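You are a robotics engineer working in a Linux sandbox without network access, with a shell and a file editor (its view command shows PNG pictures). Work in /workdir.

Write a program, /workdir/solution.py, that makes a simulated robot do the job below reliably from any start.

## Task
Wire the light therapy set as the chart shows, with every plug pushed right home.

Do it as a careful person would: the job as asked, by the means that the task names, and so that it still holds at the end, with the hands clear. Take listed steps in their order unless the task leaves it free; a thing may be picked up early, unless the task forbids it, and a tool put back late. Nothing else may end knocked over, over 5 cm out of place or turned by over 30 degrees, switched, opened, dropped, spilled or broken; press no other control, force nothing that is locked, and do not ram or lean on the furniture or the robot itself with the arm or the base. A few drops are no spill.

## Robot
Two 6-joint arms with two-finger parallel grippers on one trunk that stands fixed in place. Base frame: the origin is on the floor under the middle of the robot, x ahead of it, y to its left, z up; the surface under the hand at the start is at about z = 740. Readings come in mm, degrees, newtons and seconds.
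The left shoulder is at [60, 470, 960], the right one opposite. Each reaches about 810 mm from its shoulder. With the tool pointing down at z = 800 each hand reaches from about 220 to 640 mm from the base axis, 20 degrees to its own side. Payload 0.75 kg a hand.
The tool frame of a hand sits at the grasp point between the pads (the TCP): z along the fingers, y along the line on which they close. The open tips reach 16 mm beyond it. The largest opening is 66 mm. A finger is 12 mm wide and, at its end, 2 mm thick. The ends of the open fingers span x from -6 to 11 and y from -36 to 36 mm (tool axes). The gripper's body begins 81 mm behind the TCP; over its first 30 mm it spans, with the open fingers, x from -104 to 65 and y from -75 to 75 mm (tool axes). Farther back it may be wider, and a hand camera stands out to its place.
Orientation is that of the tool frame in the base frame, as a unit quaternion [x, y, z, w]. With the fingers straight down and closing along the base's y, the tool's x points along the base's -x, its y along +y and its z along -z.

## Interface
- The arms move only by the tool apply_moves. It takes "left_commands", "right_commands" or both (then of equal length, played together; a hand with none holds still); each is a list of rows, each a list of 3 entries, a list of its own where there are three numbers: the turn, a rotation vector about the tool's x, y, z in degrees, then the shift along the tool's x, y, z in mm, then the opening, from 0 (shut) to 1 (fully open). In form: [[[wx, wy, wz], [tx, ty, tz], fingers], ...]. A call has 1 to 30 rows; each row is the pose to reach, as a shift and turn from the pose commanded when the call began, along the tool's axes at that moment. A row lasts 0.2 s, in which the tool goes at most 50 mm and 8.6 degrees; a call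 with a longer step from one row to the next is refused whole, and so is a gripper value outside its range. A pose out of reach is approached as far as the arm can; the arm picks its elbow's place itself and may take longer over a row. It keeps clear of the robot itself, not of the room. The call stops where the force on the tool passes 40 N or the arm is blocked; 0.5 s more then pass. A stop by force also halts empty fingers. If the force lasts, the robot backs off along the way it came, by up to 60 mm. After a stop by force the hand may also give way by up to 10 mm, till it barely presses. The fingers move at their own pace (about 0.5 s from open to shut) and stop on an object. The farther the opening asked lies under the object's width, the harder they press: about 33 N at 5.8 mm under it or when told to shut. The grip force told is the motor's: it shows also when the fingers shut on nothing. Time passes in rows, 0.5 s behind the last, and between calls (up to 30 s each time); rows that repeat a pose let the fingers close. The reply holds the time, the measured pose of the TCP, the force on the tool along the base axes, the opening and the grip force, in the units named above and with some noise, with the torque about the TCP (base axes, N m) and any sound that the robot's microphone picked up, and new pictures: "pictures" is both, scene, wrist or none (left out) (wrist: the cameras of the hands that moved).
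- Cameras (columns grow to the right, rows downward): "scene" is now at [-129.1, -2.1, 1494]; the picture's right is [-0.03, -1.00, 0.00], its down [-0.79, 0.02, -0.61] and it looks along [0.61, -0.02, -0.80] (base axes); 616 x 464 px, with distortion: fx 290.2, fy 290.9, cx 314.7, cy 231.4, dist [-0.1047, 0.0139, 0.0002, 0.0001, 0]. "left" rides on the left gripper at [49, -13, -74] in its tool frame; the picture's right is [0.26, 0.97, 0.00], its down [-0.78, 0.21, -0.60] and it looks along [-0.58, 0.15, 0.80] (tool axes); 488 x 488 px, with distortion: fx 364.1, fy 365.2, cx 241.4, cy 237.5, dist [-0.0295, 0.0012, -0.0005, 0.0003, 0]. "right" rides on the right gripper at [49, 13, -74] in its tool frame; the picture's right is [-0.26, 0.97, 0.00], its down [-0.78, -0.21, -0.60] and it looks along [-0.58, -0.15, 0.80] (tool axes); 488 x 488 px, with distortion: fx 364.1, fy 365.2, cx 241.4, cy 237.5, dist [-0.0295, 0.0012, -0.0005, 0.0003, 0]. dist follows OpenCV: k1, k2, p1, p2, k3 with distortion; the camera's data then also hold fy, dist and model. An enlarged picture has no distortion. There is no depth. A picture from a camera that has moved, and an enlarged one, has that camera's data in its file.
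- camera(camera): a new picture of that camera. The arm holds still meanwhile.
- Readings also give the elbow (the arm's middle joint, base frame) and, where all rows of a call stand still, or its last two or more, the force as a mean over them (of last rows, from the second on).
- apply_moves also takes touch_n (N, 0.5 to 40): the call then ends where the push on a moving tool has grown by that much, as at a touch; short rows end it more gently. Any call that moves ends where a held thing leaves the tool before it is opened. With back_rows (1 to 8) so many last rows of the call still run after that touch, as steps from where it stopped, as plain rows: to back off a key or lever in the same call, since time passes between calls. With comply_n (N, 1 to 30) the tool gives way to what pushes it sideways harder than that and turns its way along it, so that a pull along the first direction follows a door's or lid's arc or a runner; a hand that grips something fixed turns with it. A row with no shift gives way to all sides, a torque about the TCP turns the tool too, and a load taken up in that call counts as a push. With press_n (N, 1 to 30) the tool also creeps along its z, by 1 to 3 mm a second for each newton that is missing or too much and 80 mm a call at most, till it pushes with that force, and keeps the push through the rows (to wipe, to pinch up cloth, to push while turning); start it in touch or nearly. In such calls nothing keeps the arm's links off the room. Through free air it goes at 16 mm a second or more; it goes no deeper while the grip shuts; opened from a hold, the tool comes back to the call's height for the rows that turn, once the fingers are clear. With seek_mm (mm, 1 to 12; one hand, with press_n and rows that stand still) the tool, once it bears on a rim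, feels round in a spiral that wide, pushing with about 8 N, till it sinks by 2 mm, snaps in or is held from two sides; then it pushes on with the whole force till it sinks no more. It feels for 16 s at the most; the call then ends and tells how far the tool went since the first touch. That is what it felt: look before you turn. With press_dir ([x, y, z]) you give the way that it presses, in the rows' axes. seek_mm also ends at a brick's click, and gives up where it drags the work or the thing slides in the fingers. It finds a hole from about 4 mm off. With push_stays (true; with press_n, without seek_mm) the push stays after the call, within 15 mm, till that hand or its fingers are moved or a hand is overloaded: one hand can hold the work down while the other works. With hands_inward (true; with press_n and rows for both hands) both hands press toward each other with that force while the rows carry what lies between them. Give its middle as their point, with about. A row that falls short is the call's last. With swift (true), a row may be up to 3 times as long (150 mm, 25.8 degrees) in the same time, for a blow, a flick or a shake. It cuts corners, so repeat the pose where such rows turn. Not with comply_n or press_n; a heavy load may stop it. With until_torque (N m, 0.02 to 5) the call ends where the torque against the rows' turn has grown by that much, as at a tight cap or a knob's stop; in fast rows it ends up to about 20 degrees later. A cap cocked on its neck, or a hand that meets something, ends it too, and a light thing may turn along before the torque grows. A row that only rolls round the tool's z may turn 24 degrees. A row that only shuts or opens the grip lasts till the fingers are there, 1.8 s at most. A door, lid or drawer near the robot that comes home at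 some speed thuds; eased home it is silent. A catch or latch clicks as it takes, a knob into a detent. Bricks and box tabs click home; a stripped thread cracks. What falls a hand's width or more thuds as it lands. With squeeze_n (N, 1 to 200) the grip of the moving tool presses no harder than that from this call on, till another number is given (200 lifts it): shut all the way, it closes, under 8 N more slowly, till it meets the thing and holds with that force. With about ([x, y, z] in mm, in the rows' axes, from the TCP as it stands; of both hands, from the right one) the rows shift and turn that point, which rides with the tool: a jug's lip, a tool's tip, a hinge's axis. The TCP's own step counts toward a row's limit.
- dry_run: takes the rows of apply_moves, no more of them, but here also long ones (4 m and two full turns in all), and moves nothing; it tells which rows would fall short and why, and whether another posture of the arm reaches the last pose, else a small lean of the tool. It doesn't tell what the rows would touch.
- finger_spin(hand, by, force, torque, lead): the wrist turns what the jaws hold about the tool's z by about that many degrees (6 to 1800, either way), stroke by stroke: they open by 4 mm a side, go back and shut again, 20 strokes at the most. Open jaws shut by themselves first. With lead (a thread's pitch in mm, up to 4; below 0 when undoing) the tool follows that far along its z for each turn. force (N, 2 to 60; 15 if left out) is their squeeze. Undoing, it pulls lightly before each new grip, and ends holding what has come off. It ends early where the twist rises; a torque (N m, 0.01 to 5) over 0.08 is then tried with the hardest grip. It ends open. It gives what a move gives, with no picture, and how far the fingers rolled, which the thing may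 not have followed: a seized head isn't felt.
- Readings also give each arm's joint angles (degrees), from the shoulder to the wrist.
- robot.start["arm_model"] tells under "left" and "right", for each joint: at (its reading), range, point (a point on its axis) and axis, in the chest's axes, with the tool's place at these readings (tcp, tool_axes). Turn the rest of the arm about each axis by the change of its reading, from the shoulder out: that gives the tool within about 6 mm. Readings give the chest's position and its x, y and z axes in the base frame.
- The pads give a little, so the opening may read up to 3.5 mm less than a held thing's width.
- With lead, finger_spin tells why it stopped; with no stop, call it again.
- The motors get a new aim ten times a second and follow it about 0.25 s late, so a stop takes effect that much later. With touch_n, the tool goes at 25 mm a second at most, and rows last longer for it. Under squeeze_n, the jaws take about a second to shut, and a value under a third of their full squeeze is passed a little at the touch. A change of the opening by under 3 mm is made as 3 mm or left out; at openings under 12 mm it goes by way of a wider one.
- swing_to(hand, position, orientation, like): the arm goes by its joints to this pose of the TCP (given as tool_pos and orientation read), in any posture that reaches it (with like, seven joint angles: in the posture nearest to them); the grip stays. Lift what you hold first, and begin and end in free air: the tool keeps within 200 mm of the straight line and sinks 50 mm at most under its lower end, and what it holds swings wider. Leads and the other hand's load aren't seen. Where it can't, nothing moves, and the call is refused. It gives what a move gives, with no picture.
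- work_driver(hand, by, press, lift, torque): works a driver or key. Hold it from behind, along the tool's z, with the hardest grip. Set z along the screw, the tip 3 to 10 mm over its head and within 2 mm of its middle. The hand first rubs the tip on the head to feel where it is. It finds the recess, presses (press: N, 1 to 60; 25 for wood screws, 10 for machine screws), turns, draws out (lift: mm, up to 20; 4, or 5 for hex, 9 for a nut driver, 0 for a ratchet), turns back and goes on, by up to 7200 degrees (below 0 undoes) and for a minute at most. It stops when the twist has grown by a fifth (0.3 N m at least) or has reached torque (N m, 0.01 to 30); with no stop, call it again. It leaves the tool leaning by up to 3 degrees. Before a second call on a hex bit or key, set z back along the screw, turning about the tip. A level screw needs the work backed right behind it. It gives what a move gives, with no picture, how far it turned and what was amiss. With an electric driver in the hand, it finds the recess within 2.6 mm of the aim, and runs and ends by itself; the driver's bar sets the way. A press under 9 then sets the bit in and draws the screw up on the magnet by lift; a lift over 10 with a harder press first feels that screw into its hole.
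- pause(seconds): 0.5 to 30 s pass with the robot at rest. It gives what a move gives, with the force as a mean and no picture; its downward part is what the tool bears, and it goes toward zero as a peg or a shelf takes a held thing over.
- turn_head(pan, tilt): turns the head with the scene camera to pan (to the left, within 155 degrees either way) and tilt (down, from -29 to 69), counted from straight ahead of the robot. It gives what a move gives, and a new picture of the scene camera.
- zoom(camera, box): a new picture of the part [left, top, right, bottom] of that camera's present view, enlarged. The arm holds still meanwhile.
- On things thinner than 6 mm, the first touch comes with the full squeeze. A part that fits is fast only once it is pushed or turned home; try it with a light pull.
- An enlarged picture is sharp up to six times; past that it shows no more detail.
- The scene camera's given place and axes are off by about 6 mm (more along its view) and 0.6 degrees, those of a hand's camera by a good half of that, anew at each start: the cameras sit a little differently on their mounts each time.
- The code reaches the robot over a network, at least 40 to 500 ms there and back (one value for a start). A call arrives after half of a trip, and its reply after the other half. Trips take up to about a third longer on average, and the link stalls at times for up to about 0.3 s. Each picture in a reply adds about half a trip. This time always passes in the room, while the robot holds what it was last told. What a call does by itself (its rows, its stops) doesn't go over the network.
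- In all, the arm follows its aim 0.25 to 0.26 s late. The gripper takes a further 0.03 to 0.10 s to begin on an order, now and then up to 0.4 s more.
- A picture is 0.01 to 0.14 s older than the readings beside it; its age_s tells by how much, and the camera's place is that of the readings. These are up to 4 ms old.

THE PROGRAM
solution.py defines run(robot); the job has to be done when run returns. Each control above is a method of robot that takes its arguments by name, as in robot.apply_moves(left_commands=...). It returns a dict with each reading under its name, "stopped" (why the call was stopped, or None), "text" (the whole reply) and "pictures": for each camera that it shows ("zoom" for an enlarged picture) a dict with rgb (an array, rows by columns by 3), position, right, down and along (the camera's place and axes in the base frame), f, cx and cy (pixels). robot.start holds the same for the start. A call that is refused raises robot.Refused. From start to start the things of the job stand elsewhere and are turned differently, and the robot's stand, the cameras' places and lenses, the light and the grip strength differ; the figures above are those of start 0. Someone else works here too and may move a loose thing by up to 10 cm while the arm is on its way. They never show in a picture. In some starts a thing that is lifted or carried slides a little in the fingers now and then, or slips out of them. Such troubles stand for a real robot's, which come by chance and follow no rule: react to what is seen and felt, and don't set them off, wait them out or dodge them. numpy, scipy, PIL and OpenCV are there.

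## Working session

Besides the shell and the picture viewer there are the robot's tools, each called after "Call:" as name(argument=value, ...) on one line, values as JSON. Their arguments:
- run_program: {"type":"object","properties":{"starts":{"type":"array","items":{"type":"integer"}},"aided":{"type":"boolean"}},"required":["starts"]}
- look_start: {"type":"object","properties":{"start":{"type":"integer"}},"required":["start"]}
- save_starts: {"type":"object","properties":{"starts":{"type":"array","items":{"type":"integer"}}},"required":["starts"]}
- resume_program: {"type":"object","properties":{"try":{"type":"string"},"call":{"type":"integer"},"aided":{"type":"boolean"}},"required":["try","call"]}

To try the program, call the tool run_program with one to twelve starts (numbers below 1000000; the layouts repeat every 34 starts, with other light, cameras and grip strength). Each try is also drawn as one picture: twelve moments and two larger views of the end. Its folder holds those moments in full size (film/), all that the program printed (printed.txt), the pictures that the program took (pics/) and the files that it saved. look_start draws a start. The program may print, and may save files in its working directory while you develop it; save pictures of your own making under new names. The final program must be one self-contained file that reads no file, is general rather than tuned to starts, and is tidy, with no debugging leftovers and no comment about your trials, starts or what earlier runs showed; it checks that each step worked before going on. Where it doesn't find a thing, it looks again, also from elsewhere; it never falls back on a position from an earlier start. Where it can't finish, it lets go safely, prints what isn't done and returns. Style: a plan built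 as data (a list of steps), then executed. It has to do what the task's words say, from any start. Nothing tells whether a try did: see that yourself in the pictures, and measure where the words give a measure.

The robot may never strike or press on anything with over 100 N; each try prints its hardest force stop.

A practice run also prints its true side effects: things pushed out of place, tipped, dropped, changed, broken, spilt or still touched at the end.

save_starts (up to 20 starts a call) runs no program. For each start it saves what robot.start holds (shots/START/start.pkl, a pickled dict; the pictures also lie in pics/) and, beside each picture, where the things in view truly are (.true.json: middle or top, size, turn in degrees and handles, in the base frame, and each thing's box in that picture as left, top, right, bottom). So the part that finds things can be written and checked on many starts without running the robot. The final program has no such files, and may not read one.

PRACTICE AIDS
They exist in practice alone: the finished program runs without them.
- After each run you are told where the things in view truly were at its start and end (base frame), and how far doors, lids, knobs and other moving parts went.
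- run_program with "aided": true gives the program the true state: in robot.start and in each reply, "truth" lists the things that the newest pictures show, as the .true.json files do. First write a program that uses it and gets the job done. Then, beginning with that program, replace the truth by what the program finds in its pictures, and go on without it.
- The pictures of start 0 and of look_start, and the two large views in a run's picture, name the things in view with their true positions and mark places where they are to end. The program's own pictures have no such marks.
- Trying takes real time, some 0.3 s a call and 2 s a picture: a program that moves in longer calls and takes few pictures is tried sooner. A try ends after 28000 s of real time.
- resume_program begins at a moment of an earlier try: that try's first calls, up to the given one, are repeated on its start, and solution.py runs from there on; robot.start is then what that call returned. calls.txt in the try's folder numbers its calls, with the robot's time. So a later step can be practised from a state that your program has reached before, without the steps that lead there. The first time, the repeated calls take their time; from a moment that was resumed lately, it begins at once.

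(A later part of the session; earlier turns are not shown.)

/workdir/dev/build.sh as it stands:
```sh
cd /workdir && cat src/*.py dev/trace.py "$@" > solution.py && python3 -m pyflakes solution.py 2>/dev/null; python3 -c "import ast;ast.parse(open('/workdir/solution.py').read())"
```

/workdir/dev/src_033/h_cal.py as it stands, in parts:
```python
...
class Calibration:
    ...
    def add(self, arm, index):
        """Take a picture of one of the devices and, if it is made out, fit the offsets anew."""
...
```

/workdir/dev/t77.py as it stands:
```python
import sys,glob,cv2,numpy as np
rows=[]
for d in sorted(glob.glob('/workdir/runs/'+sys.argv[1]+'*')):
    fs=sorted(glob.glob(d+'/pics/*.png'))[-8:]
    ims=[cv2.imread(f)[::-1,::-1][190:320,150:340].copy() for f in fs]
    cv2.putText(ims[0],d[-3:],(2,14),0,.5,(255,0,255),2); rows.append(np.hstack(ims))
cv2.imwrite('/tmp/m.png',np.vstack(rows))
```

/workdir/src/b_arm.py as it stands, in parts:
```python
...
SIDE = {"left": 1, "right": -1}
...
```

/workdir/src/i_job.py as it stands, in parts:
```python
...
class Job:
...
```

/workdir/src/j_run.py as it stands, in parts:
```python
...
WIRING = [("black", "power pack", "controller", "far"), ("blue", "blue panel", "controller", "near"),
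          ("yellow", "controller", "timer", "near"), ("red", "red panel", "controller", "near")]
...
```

View /tmp/m.png

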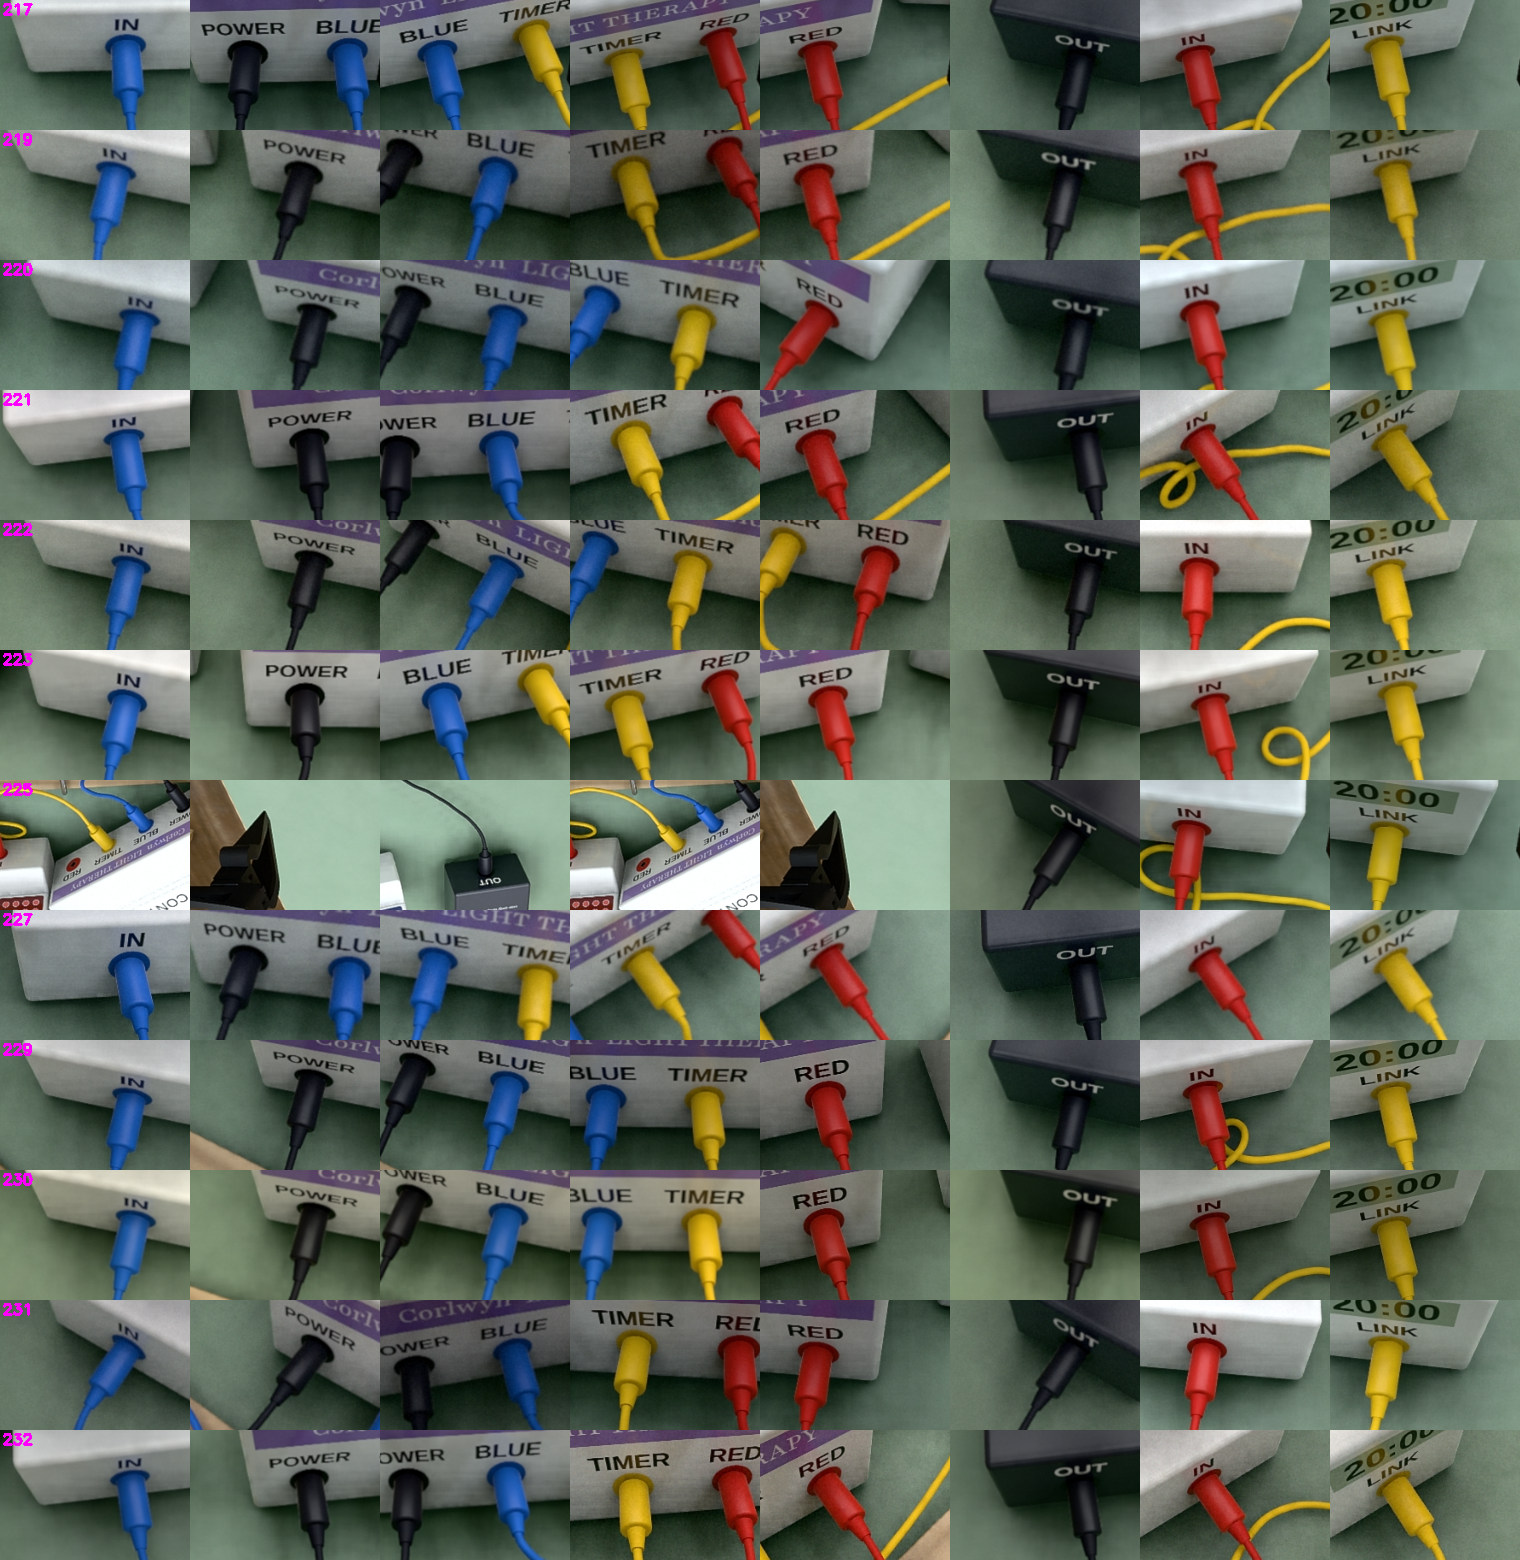

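```bash
cd /workdir; sed -n 590,625p runs/034_start225/calls.txt | cut -c1-160; cat > dev/_res225.py <<'EOF'

_run=run
def run(robot):
    robot.start["pictures"]={k:robot.camera(camera=k)["pictures"][k] for k in SIDE}
    if "left_tool_pos" not in robot.start: robot.start.update({k:v for k,v in robot.pause(seconds=0.5).items() if k!="pictures"})
    _run(robot)
def _mark(job):
    for colour,*names,_ in WIRING:
        for n in names:
            if (n,colour)!=("controller","red"):
                d=job.bench.devices[n]; d.entered.add(colour); d.home.add(colour)
    job.handled={"yellow","blue","black","red"}
    return True
def resume(job, plan):
    for arm in job.arms: arm.aim_known=False
    _mark(job)
    return plan[:2]+[s for s in plan if s.action is Job.connect and s.arguments[:2]==("controller","red")]+plan[-1:]
EOF
sh dev/build.sh dev/_res225.py; cat dev/trace.py; sed -n 1,200p src/f_bench.py
```

```text
590 1042.1 s apply_moves
591 1044.1 s apply_moves
592 1045.5 s apply_moves
593 1047.4 s apply_moves
594 1049.0 s apply_moves
595 1050.2 s apply_moves
596 1051.3 s apply_moves
597 1052.5 s apply_moves
598 1053.6 s apply_moves
599 1054.8 s apply_moves
600 1056.1 s apply_moves
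601 1057.3 s apply_moves
602 1058.5 s apply_moves
603 1059.6 s apply_moves
604 1061.2 s apply_moves
605 1063.3 s apply_moves
606 1064.8 s apply_moves
607 1066.6 s apply_moves
608 1067.8 s apply_moves
609 1068.9 s apply_moves
610 1070.5 s apply_moves
611 1072.2 s apply_moves
612 1073.6 s apply_moves
613 1076.6 s apply_moves
614 1076.8 s zoom
615 1077.2 s zoom
616 1077.6 s zoom
617 1081.0 s apply_moves
618 1081.2 s camera
619 1083.9 s apply_moves
620 1084.2 s camera
621 1086.5 s apply_moves
622 1086.7 s camera
623 1089.2 s apply_moves
624 1089.5 s camera
625 1091.8 s apply_moves

import pickle, time
np.set_printoptions(suppress=True, linewidth=220, precision=2)
_LOG = open("trace.txt", "w"); _N = [0]
def trace(*a):
    print(*[np.round(x, 2) if isinstance(x, (float, np.floating)) else x for x in a], file=_LOG, flush=True)
def record(name, arguments, reply):
    _N[0] += 1
    r = dict(reply); r["pictures"] = {k: {a: b for a, b in p.items() if a != "rgb"} for k, p in reply.get("pictures", {}).items()}
    for k, p in reply.get("pictures", {}).items():
        cv2.imwrite(f"v{_N[0]:04d}_{k}.jpg", p["rgb"][..., ::-1], [cv2.IMWRITE_JPEG_QUALITY, 97])
    with open("calls.pkl", "ab") as f: pickle.dump((_N[0], name, arguments, r), f)
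    skip = ("clock", "left_", "right_", "chest", "head", "left joints", "right joints", "taken")
    extra = [l for l in reply["text"].split("\n") if not l.startswith(skip) and "times; it has" not in l and l]
    if extra or reply["stopped"]: trace(f"  #{_N[0]} {name}", reply["stopped"], extra)
def save(v, ms):
    im = np.ascontiguousarray(v.image[..., ::-1].astype(np.uint8))
    for m in ms:
        for p, a, o in zip(m.pixels, m.agree, m.open):
            if o: cv2.circle(im, tuple(np.round(p * 16).astype(int)), 14, (0, 255, 0) if a > .5 else (255, 0, 255), -1, cv2.LINE_AA, 4)
    cv2.imwrite(f"s{_N[0]:04d}.jpg", im); trace(f"  [s{_N[0]:04d}]")
def tr(link, name, p, colour):
    return [(t['name'][:10], [int(c) for c in t['centre']]) for t in link.last.get('truth', []) if 'centre' in t and ((t['name'] == colour + ' plug' and norm(t['centre'] - p) < 60) or all(w in t['name'] for w in name.split()))]
def dump(job, step):
    st = dict(arms=[{k: getattr(a, k) for k in ("offsets", "mount", "bias", "friction", "aim", "aim_known", "opening")} for a in job.arms],
              devices={n: (d.pose and (d.pose.R, d.pose.p), d.entered, d.home) for n, d in job.bench.devices.items()}, handled=job.handled, head=(job.head_mount.R, job.head_mount.p), snaps=job.link.snaps,
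              step=(step.action.__name__, step.arguments))
    with open("states.pkl", "ab") as f: pickle.dump((_N[0], st), f)
def resume(job, plan): return plan


class Bench:
    """The devices on the table, and the latest pictures of it."""

    def __init__(self):
        self.devices, self.views = therapy_set(), []

    def room(self, points):
        """How near these points come to a device or to a plug that is home."""
        return min((device.clearance(points).min() for device in self.devices.values() if device.pose), default=math.inf)

    def masked(self, view):
        for device in self.devices.values():
            device.hide_in(view)
        return view

    def locate(self, views):
        """Bring the devices' places up to date; gives the names of those that aren't seen."""
        placed = []
        for device in self.devices.values():
            matches = [track_device(views, device)] if device.pose else []
            if not matches or matches[0].share() < 0.8 * device.best_fit:
                matches += filter(None, [find_device(views, device, placed)])
            match = max(matches, key=Match.support, default=None)
            trace("survey", device.name, len(matches), match and (match.pose.p, round(match.pose.yaw, 1), round(match.share(), 2)))
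            if match and match.share() > max(0.38, *(0.6 * other.best_fit for other in self.devices.values())):
                device.pose, device.best_fit = match.pose, max(match.share(), 0.9 * device.best_fit)
                placed.append(device)
        return [name for name, device in self.devices.items() if device not in placed]

    def loose_plugs(self, colour):
        """The plugs of one colour that the pictures show lying about, with their scores, surest first."""
        found = []
        for view in self.views:
            for score, pose in spot_plugs(view, colour, (470, 0), (250, 620), 1.5):
                if self.room([pose.ahead(-14, 0, -5).p]) > -5:
                    match = Match(view, plug_model(colour), pose, (3, 3, 0.1, 0.1, 0.1, 8), (3, 2, 2), solid=True)
                    found.append((score + 0.3 * match.share(0), match.pose))
        plugs = []
        for score, pose in sorted(found, key=lambda pair: -pair[0]):
            if score > 0.75 and all(norm(pose([-14, 0, 0]) - other([-14, 0, 0])) > 13 for _, other in plugs):
                trace("  candidate", colour, score, pose.p, pose.yaw)
                plugs.append((score, pose))
        return [(score, pose) for score, pose in plugs[:2] if score > plugs[0][0] - 0.2]

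    def free_spots(self, colour):
        """Places and headings at which a plug can be laid on flat, bare ground, with their clutter."""
        grid = np.dstack([*np.meshgrid(np.arange(230, 560, 2.0), np.arange(-400, 400, 2.0), indexing="ij"),
                          np.full((165, 400), BOARD_TOP)])
        image = np.zeros(grid.shape, np.float32)
        for view in reversed(self.views):
            pixels = view.project(grid)
            image[view.open_at(pixels)] = view.sample(pixels)[view.open_at(pixels)]
        clutter = np.max([tint(image, "dark" if shade == "black" else shade) * (0.5 if shade == colour else 1)
                          for shade in PIN_LENGTH], axis=0)
        wood = tint(image, "wooden")
        patch = np.array([(x, y, 0) for x in range(-44, int(PIN_LENGTH[colour]) + 8, 2) for y in range(-20, 21, 2)])
        for x, y, yaw in itertools.product(range(300, 500, 15), range(-240, 241, 20), range(-90, 91, 30)):
            points = Pose.level([x, y, BOARD_TOP], yaw)(patch)
            i, j = np.clip(np.round((points[:, :2] - grid[0, 0, :2]) / 2).astype(int), 0, [164, 399]).T
            on_board = wood[i, j].mean()
            cost = 60 * clutter[i, j].mean() + 15 * min(on_board, 1 - on_board)
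            if cost < 6 and self.room(points[::7]) > 15:
                yield cost, Pose.level([x, y, (BOARD_TOP if on_board > 0.5 else TABLE) + PLUG_RADIUS], yaw)
```

```bash
cd /workdir; python3 - <<'EOF'
p='dev/_res225.py'
s=open(p).read()
s=s.replace("def resume(job, plan):\n","class _C(Counter):\n    def clear(self):\n        super().clear(); self['held back']=1\ndef resume(job, plan):\n    job.tries=_C()\n")
open(p,'w').write(s)
EOF
sh dev/build.sh dev/_res225.py; grep -n "aim_known" src/*.py
```

```text
src/b_arm.py:79:        self.aim, self.aim_known, self.opening = self.joints(), False, FULL_OPENING
src/b_arm.py:147:            self.aim, self.aim_known = self.joints(), False
src/b_arm.py:181:        self.aim, self.aim_known = aim, True
src/i_job.py:220:        if not arm.aim_known:
```

Call:
resume_program(try="034_start225", call=613)

```text
start 225: the program ran to its end; ended at 1355 s after 154 calls; force stops 0; side effects: none; picture: runs/035_start225/film.png
truly, at the start (base frame, mm): red lead middle [311.0, 211.0, 752.0]; red plug middle [297.0, 67.0, 756.0], turned -53.0 degrees; red plug middle [339.0, 69.0, 756.0], turned -3.0 degrees; yellow lead middle [331.0, -176.0, 752.0]; yellow plug middle [303.0, -41.0, 756.0], turned -172.0 degrees; yellow plug middle [345.0, -39.0, 756.0], turned -163.0 degrees; black lead middle [395.0, 216.0, 752.0]; black plug middle [381.0, 81.0, 756.0], turned -27.0 degrees; black plug middle [423.0, 84.0, 756.0], turned -89.0 degrees; blue lead middle [415.0, -171.0, 752.0]; blue plug middle [387.0, -29.0, 756.0], turned -2.0 degrees; blue plug middle [428.0, -27.0, 756.0], turned -170.0 degrees; lead board middle [363.0, 20.0, 744.0], turned -87.0 degrees; light controller middle [584.0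, 18.0, 782.0], turned -79.0 degrees; blue light panel middle [600.0, 221.0, 813.0], turned -75.0 degrees; red light panel middle [567.0, -193.0, 813.0], turned -84.0 degrees
truly, at the end (base frame, mm): red lead middle [390.0, -151.0, 757.0]; red plug middle [520.0, -198.0, 770.0], turned 30.0 degrees; red plug middle [536.0, -73.0, 770.0], turned 109.0 degrees; yellow lead middle [485.0, -184.0, 754.0]; yellow plug middle [517.0, -24.0, 770.0], turned -80.0 degrees; yellow plug middle [534.0, -328.0, 770.0], turned -113.0 degrees; black lead middle [408.0, 221.0, 756.0]; black plug middle [493.0, 78.0, 770.0], turned -74.0 degrees; black plug middle [538.0, 368.0, 770.0], turned -71.0 degrees; blue lead middle [419.0, 71.0, 770.0]; blue plug middle [555.0, 208.0, 770.0], turned 107.0 degrees; blue plug middle [514.0, 28.0, 770.0], turned -78.0 degrees; session timer middle [585.0, -347.0, 782.0], turned -110.0 degrees; red light panel middle [566.0, -193.0, 813.0], turned -84.0 degrees
Not done: black plug home in the power pack (not begun); black plug home in the controller (not begun); blue plug home in the blue panel (not begun); blue plug home in the controller (not begun); yellow plug home in the controller (not begun); yellow plug home in the timer (not begun); red plug home in the red panel (not begun)
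```

```bash
cd /workdir; grep -E "STEP|SETBACK|haul|RESULT|cord |carry|survey controller|shut|lift" runs/035_start225/trace.txt | cut -c1-170
```

```text
STEP survey () 0 1076.6
survey controller 1 (array([515.53,  14.69, 740.  ]), 11.8, np.float64(0.53))
STEP calibrate () 6 1080.6
survey controller 1 (array([515.53,  14.71, 740.  ]), 11.8, np.float64(0.54))
survey controller 1 (array([515.53,  14.7 , 740.  ]), 11.8, np.float64(0.54))
STEP connect ('controller', 'red', 'near') 52 1164.0
survey controller 1 (array([522.24,   1.37, 740.  ]), 11.6, np.float64(0.82))
haul left [369.57 -39.62 751.  ] -40.0 20 [60.18 66.72  0.  ]
cord 14.17 [361.52 -41.12 765.29] -40.0
cord width 1.4
cord width 1.4
SETBACK the blue cord had to be lifted off the red plug first
STEP connect ('controller', 'red', 'near') 97 1240.5
survey controller 1 (array([522.24,   1.41, 740.  ]), 11.6, np.float64(0.82))
shut 13.6 [1.18 0.   1.07]
lift [-38.41 -23.44  -0.12]
carry 1 [365.33 -79.41 809.57] [-2.07  3.16 -2.15]
carry 2 [381.49 -83.67 811.12] [ 0.73  0.44 -1.82]
carry 3 [397.66 -87.93 812.67] [-2.03  3.41 -2.51]
carry 4 [413.83 -92.19 814.22] [-0.43  1.84 -1.04]
carry 5 [430.   -96.45 815.77] [-0.74  2.03 -1.84]
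RESULT controller red True -0.05 []
STEP withdraw () 151 1351.6
```

View /workdir/runs/035_start225/film.png

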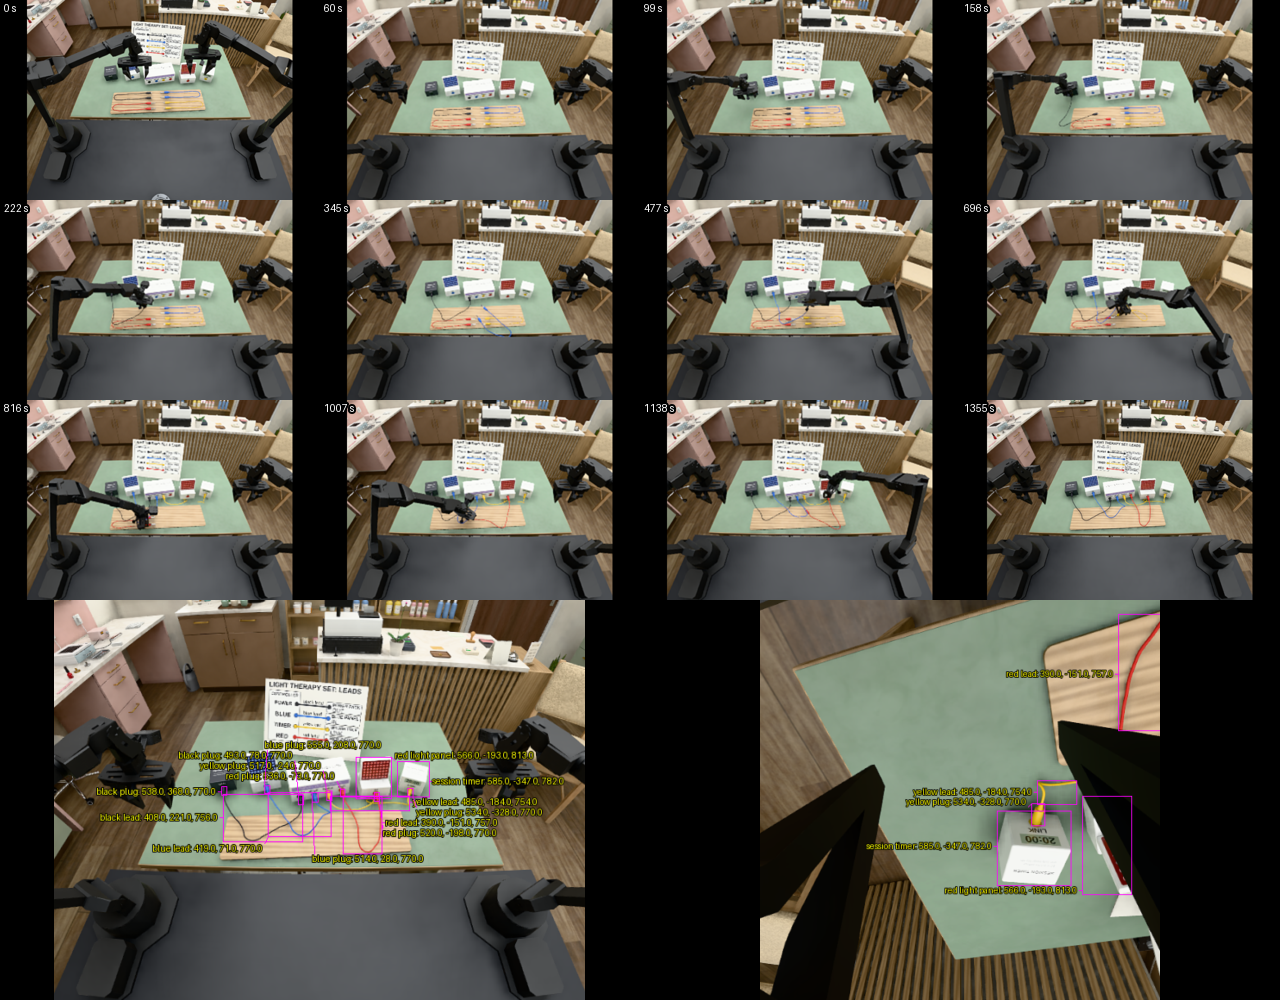

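```bash
cd /workdir; sh dev/build.sh; tail -5 solution.py
```

```text
    st = dict(arms=[{k: getattr(a, k) for k in ("offsets", "mount", "bias", "friction", "aim", "aim_known", "opening")} for a in job.arms],
              devices={n: (d.pose and (d.pose.R, d.pose.p), d.entered, d.home) for n, d in job.bench.devices.items()}, handled=job.handled, head=(job.head_mount.R, job.head_mount.p), snaps=job.link.snaps,
              step=(step.action.__name__, step.arguments))
    with open("states.pkl", "ab") as f: pickle.dump((_N[0], st), f)
def resume(job, plan): return plan
```

Call:
run_program(starts=[250,252,258,260,262,267,268,269,270,271,259,263])

```text
start 250: the program ran to its end; ended at 983 s after 613 calls; force stops 0; side effects: none; picture: runs/036_start250/film.png
truly, at the start (base frame, mm): red lead middle [314.0, 183.0, 752.0]; red plug middle [294.0, 39.0, 756.0], turned -55.0 degrees; red plug middle [335.0, 39.0, 756.0], turned -5.0 degrees; yellow lead middle [316.0, -205.0, 752.0]; yellow plug middle [294.0, -69.0, 756.0], turned -174.0 degrees; yellow plug middle [336.0, -69.0, 756.0], turned -166.0 degrees; black lead middle [398.0, 184.0, 752.0]; black plug middle [377.0, 50.0, 756.0], turned -30.0 degrees; black plug middle [419.0, 50.0, 756.0], turned -92.0 degrees; blue lead middle [400.0, -204.0, 752.0]; blue plug middle [378.0, -60.0, 756.0], turned -5.0 degrees; blue plug middle [420.0, -60.0, 756.0], turned -172.0 degrees; lead board middle [357.0, -10.0, 744.0], turned -90.0 degrees; blue light panel middle [560.0, 218.0, 813.0], turned -71.0 degrees; light controller middle [590.0, 0.0, 782.0], turned -90.0 degrees; red light panel middle [567.0, -215.0, 813.0], turned -91.0 degrees
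truly, at the end (base frame, mm): red lead middle [383.0, -146.0, 757.0]; red plug middle [521.0, -214.0, 770.0], turned 87.0 degrees; red plug middle [526.0, -78.0, 770.0], turned -85.0 degrees; yellow lead middle [489.0, -187.0, 759.0]; yellow plug middle [518.0, -26.0, 770.0], turned -92.0 degrees; yellow plug middle [532.0, -336.0, 770.0], turned -90.0 degrees; black lead middle [395.0, 208.0, 756.0]; black plug middle [516.0, 78.0, 770.0], turned -74.0 degrees; black plug middle [503.0, 357.0, 770.0], turned -67.0 degrees; blue lead middle [384.0, 96.0, 758.0]; blue plug middle [516.0, 203.0, 770.0], turned 110.0 degrees; blue plug middle [526.0, 26.0, 770.0], turned 91.0 degrees; power pack middle [564.0, 379.0, 771.0], turned -70.0 degrees; session timer middle [587.0, -335.0, 782.0], turned -88.0 degrees; blue light panel middle [560.0, 218.0, 813.0], turned -71.0 degrees; red light panel middle [567.0, -215.0, 813.0], turned -91.0 degrees
All eight plugs are home.

start 252: the program ran to its end; ended at 1283 s after 832 calls; force stops 0; side effects: none; picture: runs/036_start252/film.png
truly, at the start (base frame, mm): red lead middle [314.0, 168.0, 752.0]; red plug middle [295.0, 24.0, 756.0], turned -55.0 degrees; red plug middle [337.0, 25.0, 756.0], turned -5.0 degrees; yellow lead middle [320.0, -219.0, 752.0]; yellow plug middle [297.0, -84.0, 756.0], turned -174.0 degrees; yellow plug middle [339.0, -83.0, 756.0], turned -165.0 degrees; black lead middle [398.0, 170.0, 752.0]; black plug middle [379.0, 36.0, 756.0], turned -29.0 degrees; black plug middle [421.0, 37.0, 756.0], turned -91.0 degrees; blue lead middle [404.0, -218.0, 752.0]; blue plug middle [381.0, -74.0, 756.0], turned -5.0 degrees; blue plug middle [423.0, -73.0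, 756.0], turned -172.0 degrees; lead board middle [359.0, -25.0, 744.0], turned -89.0 degrees; blue light panel middle [562.0, 199.0, 813.0], turned -78.0 degrees; light controller middle [569.0, -6.0, 782.0], turned -93.0 degrees; red light panel middle [584.0, -202.0, 813.0], turned -86.0 degrees
truly, at the end (base frame, mm): red lead middle [384.0, -147.0, 759.0]; red plug middle [537.0, -206.0, 770.0], turned 94.0 degrees; red plug middle [502.0, -81.0, 770.0], turned -91.0 degrees; yellow lead middle [446.0, -194.0, 758.0]; yellow plug middle [496.0, -28.0, 770.0], turned -95.0 degrees; yellow plug middle [573.0, -343.0, 770.0], turned 79.0 degrees; black lead middle [381.0, 204.0, 756.0]; black plug middle [499.0, 76.0, 770.0], turned 10.0 degrees; black plug middle [500.0, 329.0, 770.0], turned -70.0 degrees; blue lead middle [374.0, 94.0, 758.0]; blue plug middle [516.0, 189.0, 770.0], turned 106.0 degrees; blue plug middle [506.0, 23.0, 770.0], turned 105.0 degrees; power pack middle [562.0, 345.0, 771.0], turned -76.0 degrees; blue light panel middle [562.0, 199.0, 813.0], turned -78.0 degrees
All eight plugs are home.

start 258: the program ran to its end; ended at 1188 s after 663 calls; force stops 0; side effects: none; picture: runs/036_start258/film.png
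truly, at the start (base frame, mm): red lead middle [316.0, 232.0, 752.0]; red plug middle [300.0, 88.0, 756.0], turned -54.0 degrees; red plug middle [342.0, 89.0, 756.0], turned -4.0 degrees; yellow lead middle [330.0, -155.0, 752.0]; yellow plug middle [304.0, -20.0, 756.0], turned -173.0 degrees; yellow plug middle [346.0, -19.0, 756.0], turned -164.0 degrees; black lead middle [400.0, 236.0, 752.0]; black plug middle [383.0, 101.0, 756.0], turned -28.0 degrees; black plug middle [425.0, 103.0, 756.0], turned -90.0 degrees; blue lead middle [413.0, -152.0, 752.0]; blue plug middle [388.0, -9.0, 756.0], turned -3.0 degrees; blue plug middle [429.0, -8.0, 756.0], turned -171.0 degrees; lead board middle [365.0, 40.0, 744.0], turned -88.0 degrees; red light panel middle [592.0, -207.0, 813.0], turned -85.0 degrees; blue light panel middle [578.0, 222.0, 813.0], turned -85.0 degrees; light controller middle [585.0, 16.0, 782.0], turned -82.0 degrees
truly, at the end (base frame, mm): red lead middle [401.0, -162.0, 757.0]; red plug middle [546.0, -211.0, 770.0], turned 94.0 degrees; red plug middle [533.0, -73.0, 770.0], turned -78.0 degrees; yellow lead middle [500.0, -183.0, 754.0]; yellow plug middle [516.0, -24.0, 770.0], turned -81.0 degrees; yellow plug middle [561.0, -326.0, 770.0], turned -104.0 degrees; black lead middle [434.0, 216.0, 756.0]; black plug middle [496.0, 79.0, 770.0], turned -74.0 degrees; black plug middle [585.0, 346.0, 770.0], turned -58.0 degrees; blue lead middle [408.0, 76.0, 767.0]; blue plug middle [532.0, 218.0, 770.0], turned 96.0 degrees; blue plug middle [515.0, 29.0, 770.0], turned -81.0 degrees
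All eight plugs are home.

start 260: the program ran to its end; ended at 1715 s after 928 calls; force stops 0; side effects: none; picture: runs/036_start260/film.png
truly, at the start (base frame, mm): red lead middle [306.0, 182.0, 752.0]; red plug middle [293.0, 38.0, 756.0], turned -53.0 degrees; red plug middle [335.0, 40.0, 756.0], turned -3.0 degrees; yellow lead middle [327.0, -205.0, 752.0]; yellow plug middle [299.0, -70.0, 756.0], turned -172.0 degrees; yellow plug middle [341.0, -68.0, 756.0], turned -163.0 degrees; black lead middle [390.0, 187.0, 752.0]; black plug middle [376.0, 52.0, 756.0], turned -27.0 degrees; black plug middle [418.0, 55.0, 756.0], turned -89.0 degrees; blue lead middle [411.0, -200.0, 752.0]; blue plug middle [383.0, -58.0, 756.0], turned -2.0 degrees; blue plug middle [424.0, -55.0, 756.0], turned -170.0 degrees; lead board middle [359.0, -9.0, 744.0], turned -87.0 degrees; blue light panel middle [572.0, 175.0, 813.0], turned -59.0 degrees; red light panel middle [593.0, -265.0, 813.0], turned -97.0 degrees
truly, at the end (base frame, mm): red lead middle [430.0, -143.0, 769.0]; red plug middle [547.0, -258.0, 770.0], turned -97.0 degrees; red plug middle [526.0, -128.0, 770.0], turned -89.0 degrees; yellow lead middle [475.0, -169.0, 762.0]; yellow plug middle [518.0, -76.0, 770.0], turned -96.0 degrees; yellow plug middle [543.0, -339.0, 770.0], turned -138.0 degrees; black lead middle [411.0, 170.0, 756.0]; black plug middle [516.0, 28.0, 770.0], turned -87.0 degrees; black plug middle [532.0, 308.0, 770.0], turned -87.0 degrees; blue lead middle [399.0, 43.0, 768.0]; blue plug middle [532.0, 152.0, 770.0], turned 121.0 degrees; blue plug middle [526.0, -24.0, 770.0], turned -90.0 degrees; session timer middle [578.0, -381.0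, 782.0], turned -140.0 degrees; power pack middle [596.0, 310.0, 771.0], turned -89.0 degrees; red light panel middle [593.0, -264.0, 813.0], turned -98.0 degrees
All eight plugs are home.

start 262: the program ran to its end; ended at 1251 s after 633 calls; force stops 0; side effects: none; picture: runs/036_start262/film.png
truly, at the start (base frame, mm): red lead middle [322.0, 214.0, 752.0]; red plug middle [297.0, 71.0, 756.0], turned -57.0 degrees; red plug middle [339.0, 69.0, 756.0], turned -7.0 degrees; yellow lead middle [312.0, -174.0, 752.0]; yellow plug middle [294.0, -38.0, 756.0], turned -176.0 degrees; yellow plug middle [336.0, -39.0, 756.0], turned -167.0 degrees; black lead middle [406.0, 212.0, 752.0]; black plug middle [381.0, 79.0, 756.0], turned -32.0 degrees; black plug middle [423.0, 78.0, 756.0], turned -94.0 degrees; blue lead middle [395.0, -176.0, 752.0]; blue plug middle [378.0, -32.0, 756.0], turned -7.0 degrees; blue plug middle [420.0, -33.0, 756.0], turned -174.0 degrees; lead board middle [358.0, 19.0, 744.0], turned -91.0 degrees; light controller middle [582.0, 5.0, 782.0], turned -84.0 degrees; red light panel middle [609.0, -228.0, 813.0], turned -116.0 degrees; session timer middle [585.0, -366.0, 782.0], turned -87.0 degrees
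truly, at the end (base frame, mm): red lead middle [414.0, -162.0, 761.0]; red plug middle [566.0, -209.0, 770.0], turned 65.0 degrees; red plug middle [527.0, -79.0, 770.0], turned 97.0 degrees; yellow lead middle [470.0, -208.0, 760.0]; yellow plug middle [513.0, -29.0, 770.0], turned -84.0 degrees; yellow plug middle [532.0, -367.0, 770.0], turned -89.0 degrees; black lead middle [385.0, 189.0, 756.0]; black plug middle [499.0, 75.0, 770.0], turned -80.0 degrees; black plug middle [505.0, 326.0, 770.0], turned 36.0 degrees; blue lead middle [408.0, 120.0, 758.0]; blue plug middle [568.0, 202.0, 770.0], turned 98.0 degrees; blue plug middle [515.0, 24.0, 770.0], turned 97.0 degrees; power pack middle [563.0, 353.0, 771.0], turned -65.0 degrees; session timer middle [586.0, -365.0, 782.0], turned -88.0 degrees
All eight plugs are home.

start 267: the program ran to its end; ended at 949 s after 586 calls; force stops 0; side effects: none; picture: runs/036_start267/film.png
truly, at the start (base frame, mm): red lead middle [322.0, 218.0, 752.0]; red plug middle [301.0, 75.0, 756.0], turned -56.0 degrees; red plug middle [343.0, 75.0, 756.0], turned -6.0 degrees; yellow lead middle [321.0, -169.0, 752.0]; yellow plug middle [300.0, -33.0, 756.0], turned -175.0 degrees; yellow plug middle [342.0, -34.0, 756.0], turned -166.0 degrees; black lead middle [406.0, 218.0, 752.0]; black plug middle [385.0, 85.0, 756.0], turned -31.0 degrees; black plug middle [427.0, 84.0, 756.0], turned -93.0 degrees; blue lead middle [405.0, -169.0, 752.0]; blue plug middle [385.0, -26.0, 756.0], turned -6.0 degrees; blue plug middle [426.0, -26.0, 756.0], turned -173.0 degrees; lead board middle [364.0, 24.0, 744.0], turned -90.0 degrees; blue light panel middle [589.0, 211.0, 813.0],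 turned -79.0 degrees; light controller middle [568.0, -9.0, 782.0], turned -93.0 degrees; red light panel middle [592.0, -218.0, 813.0], turned -97.0 degrees
truly, at the end (base frame, mm): red lead middle [387.0, -158.0, 757.0]; red plug middle [546.0, -212.0, 770.0], turned 82.0 degrees; red plug middle [501.0, -84.0, 770.0], turned 88.0 degrees; yellow lead middle [462.0, -212.0, 758.0]; yellow plug middle [495.0, -32.0, 770.0], turned -92.0 degrees; yellow plug middle [535.0, -359.0, 770.0], turned -96.0 degrees; black lead middle [404.0, 212.0, 756.0]; black plug middle [497.0, 73.0, 769.0], turned -87.0 degrees; black plug middle [538.0, 346.0, 770.0], turned -70.0 degrees; blue lead middle [447.0, 35.0, 765.0]; blue plug middle [543.0, 203.0, 770.0], turned 101.0 degrees; blue plug middle [505.0, 20.0, 770.0], turned -93.0 degrees; session timer middle [589.0, -364.0, 782.0], turned -95.0 degrees; power pack middle [600.0, 365.0, 771.0], turned -74.0 degrees
All eight plugs are home.

start 268: the program ran to its end; ended at 989 s after 621 calls; force stops 0; side effects: none; picture: runs/036_start268/film.png
truly, at the start (base frame, mm): red lead middle [306.0, 214.0, 752.0]; red plug middle [294.0, 70.0, 756.0], turned -52.0 degrees; red plug middle [335.0, 72.0, 756.0], turned -3.0 degrees; yellow lead middle [328.0, -173.0, 752.0]; yellow plug middle [299.0, -38.0, 756.0], turned -171.0 degrees; yellow plug middle [342.0, -36.0, 756.0], turned -163.0 degrees; black lead middle [390.0, 219.0, 752.0]; black plug middle [377.0, 85.0, 756.0], turned -27.0 degrees; black plug middle [419.0, 87.0, 756.0], turned -89.0 degrees; blue lead middle [412.0, -168.0, 752.0]; blue plug middle [383.0, -25.0, 756.0], turned -2.0 degrees; blue plug middle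 [425.0, -23.0, 756.0], turned -169.0 degrees; lead board middle [359.0, 23.0, 744.0], turned -87.0 degrees; blue light panel middle [591.0, 209.0, 813.0], turned -104.0 degrees; light controller middle [568.0, 1.0, 782.0], turned -93.0 degrees; red light panel middle [569.0, -192.0, 813.0], turned -107.0 degrees
truly, at the end (base frame, mm): red lead middle [376.0, -141.0, 756.0]; red plug middle [524.0, -180.0, 770.0], turned 72.0 degrees; red plug middle [500.0, -73.0, 770.0], turned -88.0 degrees; yellow lead middle [459.0, -178.0, 760.0]; yellow plug middle [495.0, -21.0, 770.0], turned -94.0 degrees; yellow plug middle [533.0, -330.0, 770.0], turned -96.0 degrees; black lead middle [402.0, 222.0, 756.0]; black plug middle [499.0, 83.0, 770.0], turned -86.0 degrees; black plug middle [535.0, 348.0, 770.0], turned -78.0 degrees; blue lead middle [393.0, 147.0, 758.0]; blue plug middle [546.0, 221.0, 770.0], turned 77.0 degrees; blue plug middle [506.0, 31.0, 770.0], turned 87.0 degrees; session timer middle [587.0, -335.0, 782.0], turned -95.0 degrees
All eight plugs are home.

start 269: the program ran to its end; ended at 1150 s after 656 calls; force stops 0; side effects: none; picture: runs/036_start269/film.png
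truly, at the start (base frame, mm): red lead middle [330.0, 171.0, 752.0]; red plug middle [305.0, 28.0, 756.0], turned -58.0 degrees; red plug middle [346.0, 27.0, 756.0], turned -8.0 degrees; yellow lead middle [317.0, -216.0, 752.0]; yellow plug middle [301.0, -80.0, 756.0], turned -177.0 degrees; yellow plug middle [343.0, -81.0, 756.0], turned -168.0 degrees; black lead middle [414.0, 168.0, 752.0]; black plug middle [389.0, 35.0, 756.0], turned -32.0 degrees; black plug middle [431.0, 34.0, 756.0], turned -94.0 degrees; blue lead middle [401.0, -219.0, 752.0]; blue plug middle [385.0, -75.0, 756.0], turned -7.0 degrees; blue plug middle [427.0, -76.0, 756.0], turned -175.0 degrees; lead board middle [366.0, -24.0, 744.0], turned -92.0 degrees; light controller middle [585.0, -9.0, 782.0], turned -97.0 degrees; blue light panel middle [606.0, 191.0, 813.0], turned -74.0 degrees; red light panel middle [578.0, -198.0, 813.0], turned -90.0 degrees
truly, at the end (base frame, mm): red lead middle [382.0, -146.0, 757.0]; red plug middle [531.0, -198.0, 770.0], turned 88.0 degrees; red plug middle [512.0, -78.0, 770.0], turned 72.0 degrees; yellow lead middle [428.0, -180.0, 757.0]; yellow plug middle [510.0, -26.0, 770.0], turned -98.0 degrees; yellow plug middle [555.0, -339.0, 770.0], turned -106.0 degrees; black lead middle [405.0, 207.0, 756.0]; black plug middle [522.0, 78.0, 770.0], turned -86.0 degrees; black plug middle [519.0, 345.0, 770.0], turned 110.0 degrees; blue lead middle [406.0, 108.0, 758.0]; blue plug middle [561.0, 178.0, 770.0], turned 107.0 degrees; blue plug middle [525.0, 25.0, 770.0], turned 83.0 degrees; power pack middle [577.0, 375.0, 771.0], turned -63.0 degrees
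All eight plugs are home.

start 270: the program ran to its end; ended at 1305 s after 650 calls; force stops 0; side effects: none; picture: runs/036_start270/film.png
truly, at the start (base frame, mm): red lead middle [322.0, 101.0, 752.0]; red plug middle [302.0, -43.0, 756.0], turned -55.0 degrees; red plug middle [343.0, -42.0, 756.0], turned -5.0 degrees; yellow lead middle [324.0, -286.0, 752.0]; yellow plug middle [302.0, -151.0, 756.0], turned -174.0 degrees; yellow plug middle [344.0, -150.0, 756.0], turned -166.0 degrees; black lead middle [406.0, 102.0, 752.0]; black plug middle [386.0, -32.0, 756.0], turned -30.0 degrees; black plug middle [428.0, -31.0, 756.0], turned -92.0 degrees; blue lead middle [408.0, -286.0, 752.0]; blue plug middle [386.0, -142.0, 756.0], turned -5.0 degrees; blue plug middle [428.0, -142.0, 756.0], turned -172.0 degrees; blue light panel middle [562.0, 116.0, 813.0], turned -82.0 degrees; lead board middle [365.0, -92.0, 744.0], turned -90.0 degrees; red light panel middle [593.0, -302.0, 813.0], turned -96.0 degrees; light controller middle [590.0, -100.0, 782.0], turned -90.0 degrees
truly, at the end (base frame, mm): red lead middle [396.0, -244.0, 756.0]; red plug middle [547.0, -298.0, 770.0], turned 80.0 degrees; red plug middle [526.0, -178.0, 770.0], turned -84.0 degrees; yellow lead middle [477.0, -305.0, 758.0]; yellow plug middle [518.0, -126.0, 770.0], turned -91.0 degrees; yellow plug middle [548.0, -439.0, 770.0], turned -98.0 degrees; black lead middle [396.0, 116.0, 758.0]; black plug middle [515.0, -22.0, 769.0], turned 86.0 degrees; black plug middle [506.0, 252.0, 770.0], turned 5.0 degrees; blue lead middle [452.0, -61.0, 765.0]; blue plug middle [516.0, 110.0, 770.0], turned -82.0 degrees; blue plug middle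 [526.0, -74.0, 770.0], turned -91.0 degrees; power pack middle [566.0, 275.0, 771.0], turned -69.0 degrees; lead board middle [377.0, -102.0, 744.0], turned -92.0 degrees; red light panel middle [593.0, -302.0, 813.0], turned -96.0 degrees; session timer middle [602.0, -445.0, 782.0], turned -96.0 degrees
All eight plugs are home.

start 271: the program ran to its end; ended at 929 s after 580 calls; force stops 0; side effects: none; picture: runs/036_start271/film.png
truly, at the start (base frame, mm): red lead middle [340.0, 205.0, 752.0]; red plug middle [308.0, 63.0, 756.0], turned -60.0 degrees; red plug middle [349.0, 60.0, 756.0], turned -10.0 degrees; yellow lead middle [309.0, -182.0, 752.0]; yellow plug middle [299.0, -45.0, 756.0], turned -179.0 degrees; yellow plug middle [341.0, -48.0, 756.0], turned -171.0 degrees; black lead middle [424.0, 198.0, 752.0]; black plug middle [392.0, 67.0, 756.0], turned -35.0 degrees; black plug middle [434.0, 63.0, 756.0], turned -97.0 degrees; blue lead middle [393.0, -188.0, 752.0]; blue plug middle [384.0, -43.0, 756.0], turned -10.0 degrees; blue plug middle [425.0, -47.0, 756.0], turned -177.0 degrees; lead board middle [367.0, 8.0, 744.0], turned -95.0 degrees; red light panel middle [588.0, -186.0, 813.0], turned -111.0 degrees; blue light panel middle [592.0, 206.0, 813.0], turned -77.0 degrees; light controller middle [573.0, 13.0, 782.0], turned -86.0 degrees
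truly, at the end (base frame, mm): red lead middle [392.0, -131.0, 756.0]; red plug middle [544.0, -169.0, 770.0], turned 68.0 degrees; red plug middle [514.0, -69.0, 770.0], turned -82.0 degrees; yellow lead middle [485.0, -201.0, 757.0]; yellow plug middle [503.0, -19.0, 770.0], turned -86.0 degrees; yellow plug middle [569.0, -340.0, 770.0], turned -92.0 degrees; black lead middle [413.0, 204.0, 764.0]; black plug middle [493.0, 85.0, 769.0], turned -70.0 degrees; black plug middle [536.0, 368.0, 770.0], turned 69.0 degrees; blue lead middle [446.0, 35.0, 767.0]; blue plug middle [546.0, 196.0, 770.0], turned 103.0 degrees; blue plug middle [507.0, 34.0, 770.0], turned -87.0 degrees; power pack middle [594.0, 396.0, 771.0], turned -64.0 degrees
All eight plugs are home.

start 259: the program ran to its end; ended at 981 s after 621 calls; force stops 0; side effects: none; picture: runs/036_start259/film.png
truly, at the start (base frame, mm): red lead middle [311.0, 211.0, 752.0]; red plug middle [297.0, 67.0, 756.0], turned -53.0 degrees; red plug middle [339.0, 69.0, 756.0], turned -3.0 degrees; yellow lead middle [331.0, -176.0, 752.0]; yellow plug middle [303.0, -41.0, 756.0], turned -172.0 degrees; yellow plug middle [345.0, -39.0, 756.0], turned -163.0 degrees; black lead middle [395.0, 216.0, 752.0]; black plug middle [381.0, 81.0, 756.0], turned -27.0 degrees; black plug middle [423.0, 84.0, 756.0], turned -89.0 degrees; blue lead middle [415.0, -171.0, 752.0]; blue plug middle [387.0, -29.0, 756.0], turned -2.0 degrees; blue plug middle [428.0, -27.0, 756.0], turned -170.0 degrees; lead board middle [363.0, 20.0, 744.0], turned -87.0 degrees; red light panel middle [567.0, -193.0, 813.0], turned -84.0 degrees; light controller middle [584.0, 18.0, 782.0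], turned -79.0 degrees; session timer middle [585.0, -347.0, 782.0], turned -110.0 degrees
truly, at the end (base frame, mm): red lead middle [389.0, -148.0, 757.0]; red plug middle [520.0, -198.0, 770.0], turned 95.0 degrees; red plug middle [536.0, -70.0, 770.0], turned -80.0 degrees; yellow lead middle [486.0, -182.0, 755.0]; yellow plug middle [518.0, -21.0, 770.0], turned -81.0 degrees; yellow plug middle [534.0, -329.0, 770.0], turned -111.0 degrees; black lead middle [408.0, 223.0, 756.0]; black plug middle [496.0, 82.0, 770.0], turned -76.0 degrees; black plug middle [538.0, 369.0, 770.0], turned -74.0 degrees; blue lead middle [403.0, 94.0, 758.0]; blue plug middle [555.0, 209.0, 770.0], turned 106.0 degrees; blue plug middle [516.0, 32.0, 770.0], turned -80.0 degrees; session timer middle [585.0, -347.0, 782.0], turned -110.0 degrees; red light panel middle [567.0, -193.0, 813.0], turned -84.0 degrees
All eight plugs are home.

start 263: the program ran to its end; ended at 1156 s after 604 calls; force stops 0; side effects: none; picture: runs/036_start263/film.png
truly, at the start (base frame, mm): red lead middle [323.0, 244.0, 752.0]; red plug middle [302.0, 100.0, 756.0], turned -76.0 degrees; red plug middle [344.0, 100.0, 756.0], turned -6.0 degrees; yellow lead middle [323.0, -144.0, 752.0]; yellow plug middle [302.0, -8.0, 756.0], turned -174.0 degrees; yellow plug middle [344.0, -8.0, 756.0], turned -167.0 degrees; black lead middle [407.0, 244.0, 752.0]; black plug middle [386.0, 110.0, 756.0], turned -31.0 degrees; black plug middle [428.0, 110.0, 756.0], turned -110.0 degrees; blue lead middle [407.0, -144.0, 752.0]; blue plug middle [386.0, 0.0, 756.0], turned -5.0 degrees; blue plug middle [428.0, 0.0, 756.0], turned -172.0 degrees; lead board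 middle [365.0, 50.0, 744.0], turned -90.0 degrees; blue light panel middle [560.0, 269.0, 813.0], turned -63.0 degrees; red light panel middle [571.0, -146.0, 813.0], turned -85.0 degrees; power pack middle [593.0, 414.0, 771.0], turned -73.0 degrees
truly, at the end (base frame, mm): red lead middle [417.0, -50.0, 760.0]; red plug middle [534.0, -31.0, 770.0], turned 101.0 degrees; red plug middle [525.0, -149.0, 770.0], turned 93.0 degrees; yellow lead middle [482.0, -165.0, 757.0]; yellow plug middle [513.0, 17.0, 770.0], turned -76.0 degrees; yellow plug middle [521.0, -317.0, 770.0], turned 88.0 degrees; black lead middle [399.0, 250.0, 756.0]; black plug middle [486.0, 118.0, 770.0], turned -73.0 degrees; black plug middle [532.0, 394.0, 770.0], turned -70.0 degrees; blue lead middle [389.0, 107.0, 758.0]; blue plug middle [518.0, 247.0, 770.0], turned 118.0 degrees; blue plug middle [509.0, 69.0, 770.0], turned 107.0 degrees; blue light panel middle [560.0, 268.0, 813.0], turned -63.0 degrees; session timer middle [575.0, -320.0, 782.0], turned -94.0 degrees; power pack middle [593.0, 414.0, 771.0], turned -72.0 degrees
All eight plugs are home.
```

```bash
cd /workdir; cp -r src dev/src_036; python3 dev/summ.py 036 | cut -c1-260; for d in runs/036*; do echo $d; grep -E "SETBACK" $d/trace.txt | sort | uniq -c; done; python3 dev/t77.py 036
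```

```text
036_start250 980.1 612 bla>p bla>c f blu>b blu>c yel>c yel>t f red>r red>c | All eight plugs are home.
036_start252 1279.5 831 bla>p bla>c f [214:blocked] blu>b blu>c yel>c yel>t f red>r HAUL HAUL f [623:the blue cord can't be got hold of] f [652:the blue cord can't be got hold of] f [681:the blue cord can't be got hold of] f red>c | All eight plugs are home.
036_start258 1184.3 662 bla>p bla>c f blu>b blu>c yel>c yel>t f red>r [519:a cord holds the red plug back] HAUL [559:the blue cord had to be lifted off the red plug fi] red>c | All eight plugs are home.
036_start259 978.2 620 bla>p bla>c f blu>b blu>c yel>c yel>t f red>r f red>c | All eight plugs are home.
036_start260 1711.1 927 bla>p bla>c f blu>b blu>c yel>c yel>t f [435:a cord holds the red plug back] HAUL [472:the blue cord had to be lifted off the red plug fi] HAUL [495:the blue cord had to be lifted off the red plug fi] HAUL [518:cord?] HAUL [529:the blue
036_start262 1247.3 632 bla>p bla>c f blu>b blu>c yel>c yel>t f red>r f [539:width] red>c | All eight plugs are home.
036_start263 1152.0 603 bla>p bla>c f blu>b blu>c yel>c yel>t f red>r red>c | All eight plugs are home.
036_start267 946.1 585 bla>p bla>c f blu>b blu>c yel>c yel>t f red>r red>c | All eight plugs are home.
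036_start268 986.2 620 bla>p bla>c f blu>b blu>c yel>c yel>t f red>r f red>c | All eight plugs are home.
036_start269 1146.6 655 bla>p bla>c f blu>b f blu>c yel>c HAUL yel>t f red>r red>c | All eight plugs are home.
036_start270 1300.7 649 bla>p f bla>c f blu>b blu>c yel>c yel>t f red>r red>c | All eight plugs are home.
036_start271 926.3 579 bla>p bla>c f blu>b blu>c yel>c yel>t f red>r red>c | All eight plugs are home.
runs/036_start250
runs/036_start252
      1 SETBACK something lies under the fingers
      3 SETBACK the blue cord can't be got hold of
runs/036_start258
      1 SETBACK a cord holds the red plug back
      1 SETBACK the blue cord had to be lifted off the red plug first
runs/036_start259
runs/036_start260
      1 SETBACK a cord holds the red plug back
      1 SETBACK something lies under the fingers
      1 SETBACK the blue cord can't be taken where it seemed to lie
      5 SETBACK the blue cord had to be lifted off the red plug first
      3 SETBACK the red cord can't be taken where it seemed to lie
      1 SETBACK the yellow cord had to be lifted off the red plug first
runs/036_start262
      1 SETBACK the fingers did not shut on the red plug alone
runs/036_start263
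runs/036_start267
runs/036_start268
runs/036_start269
runs/036_start270
runs/036_start271
```

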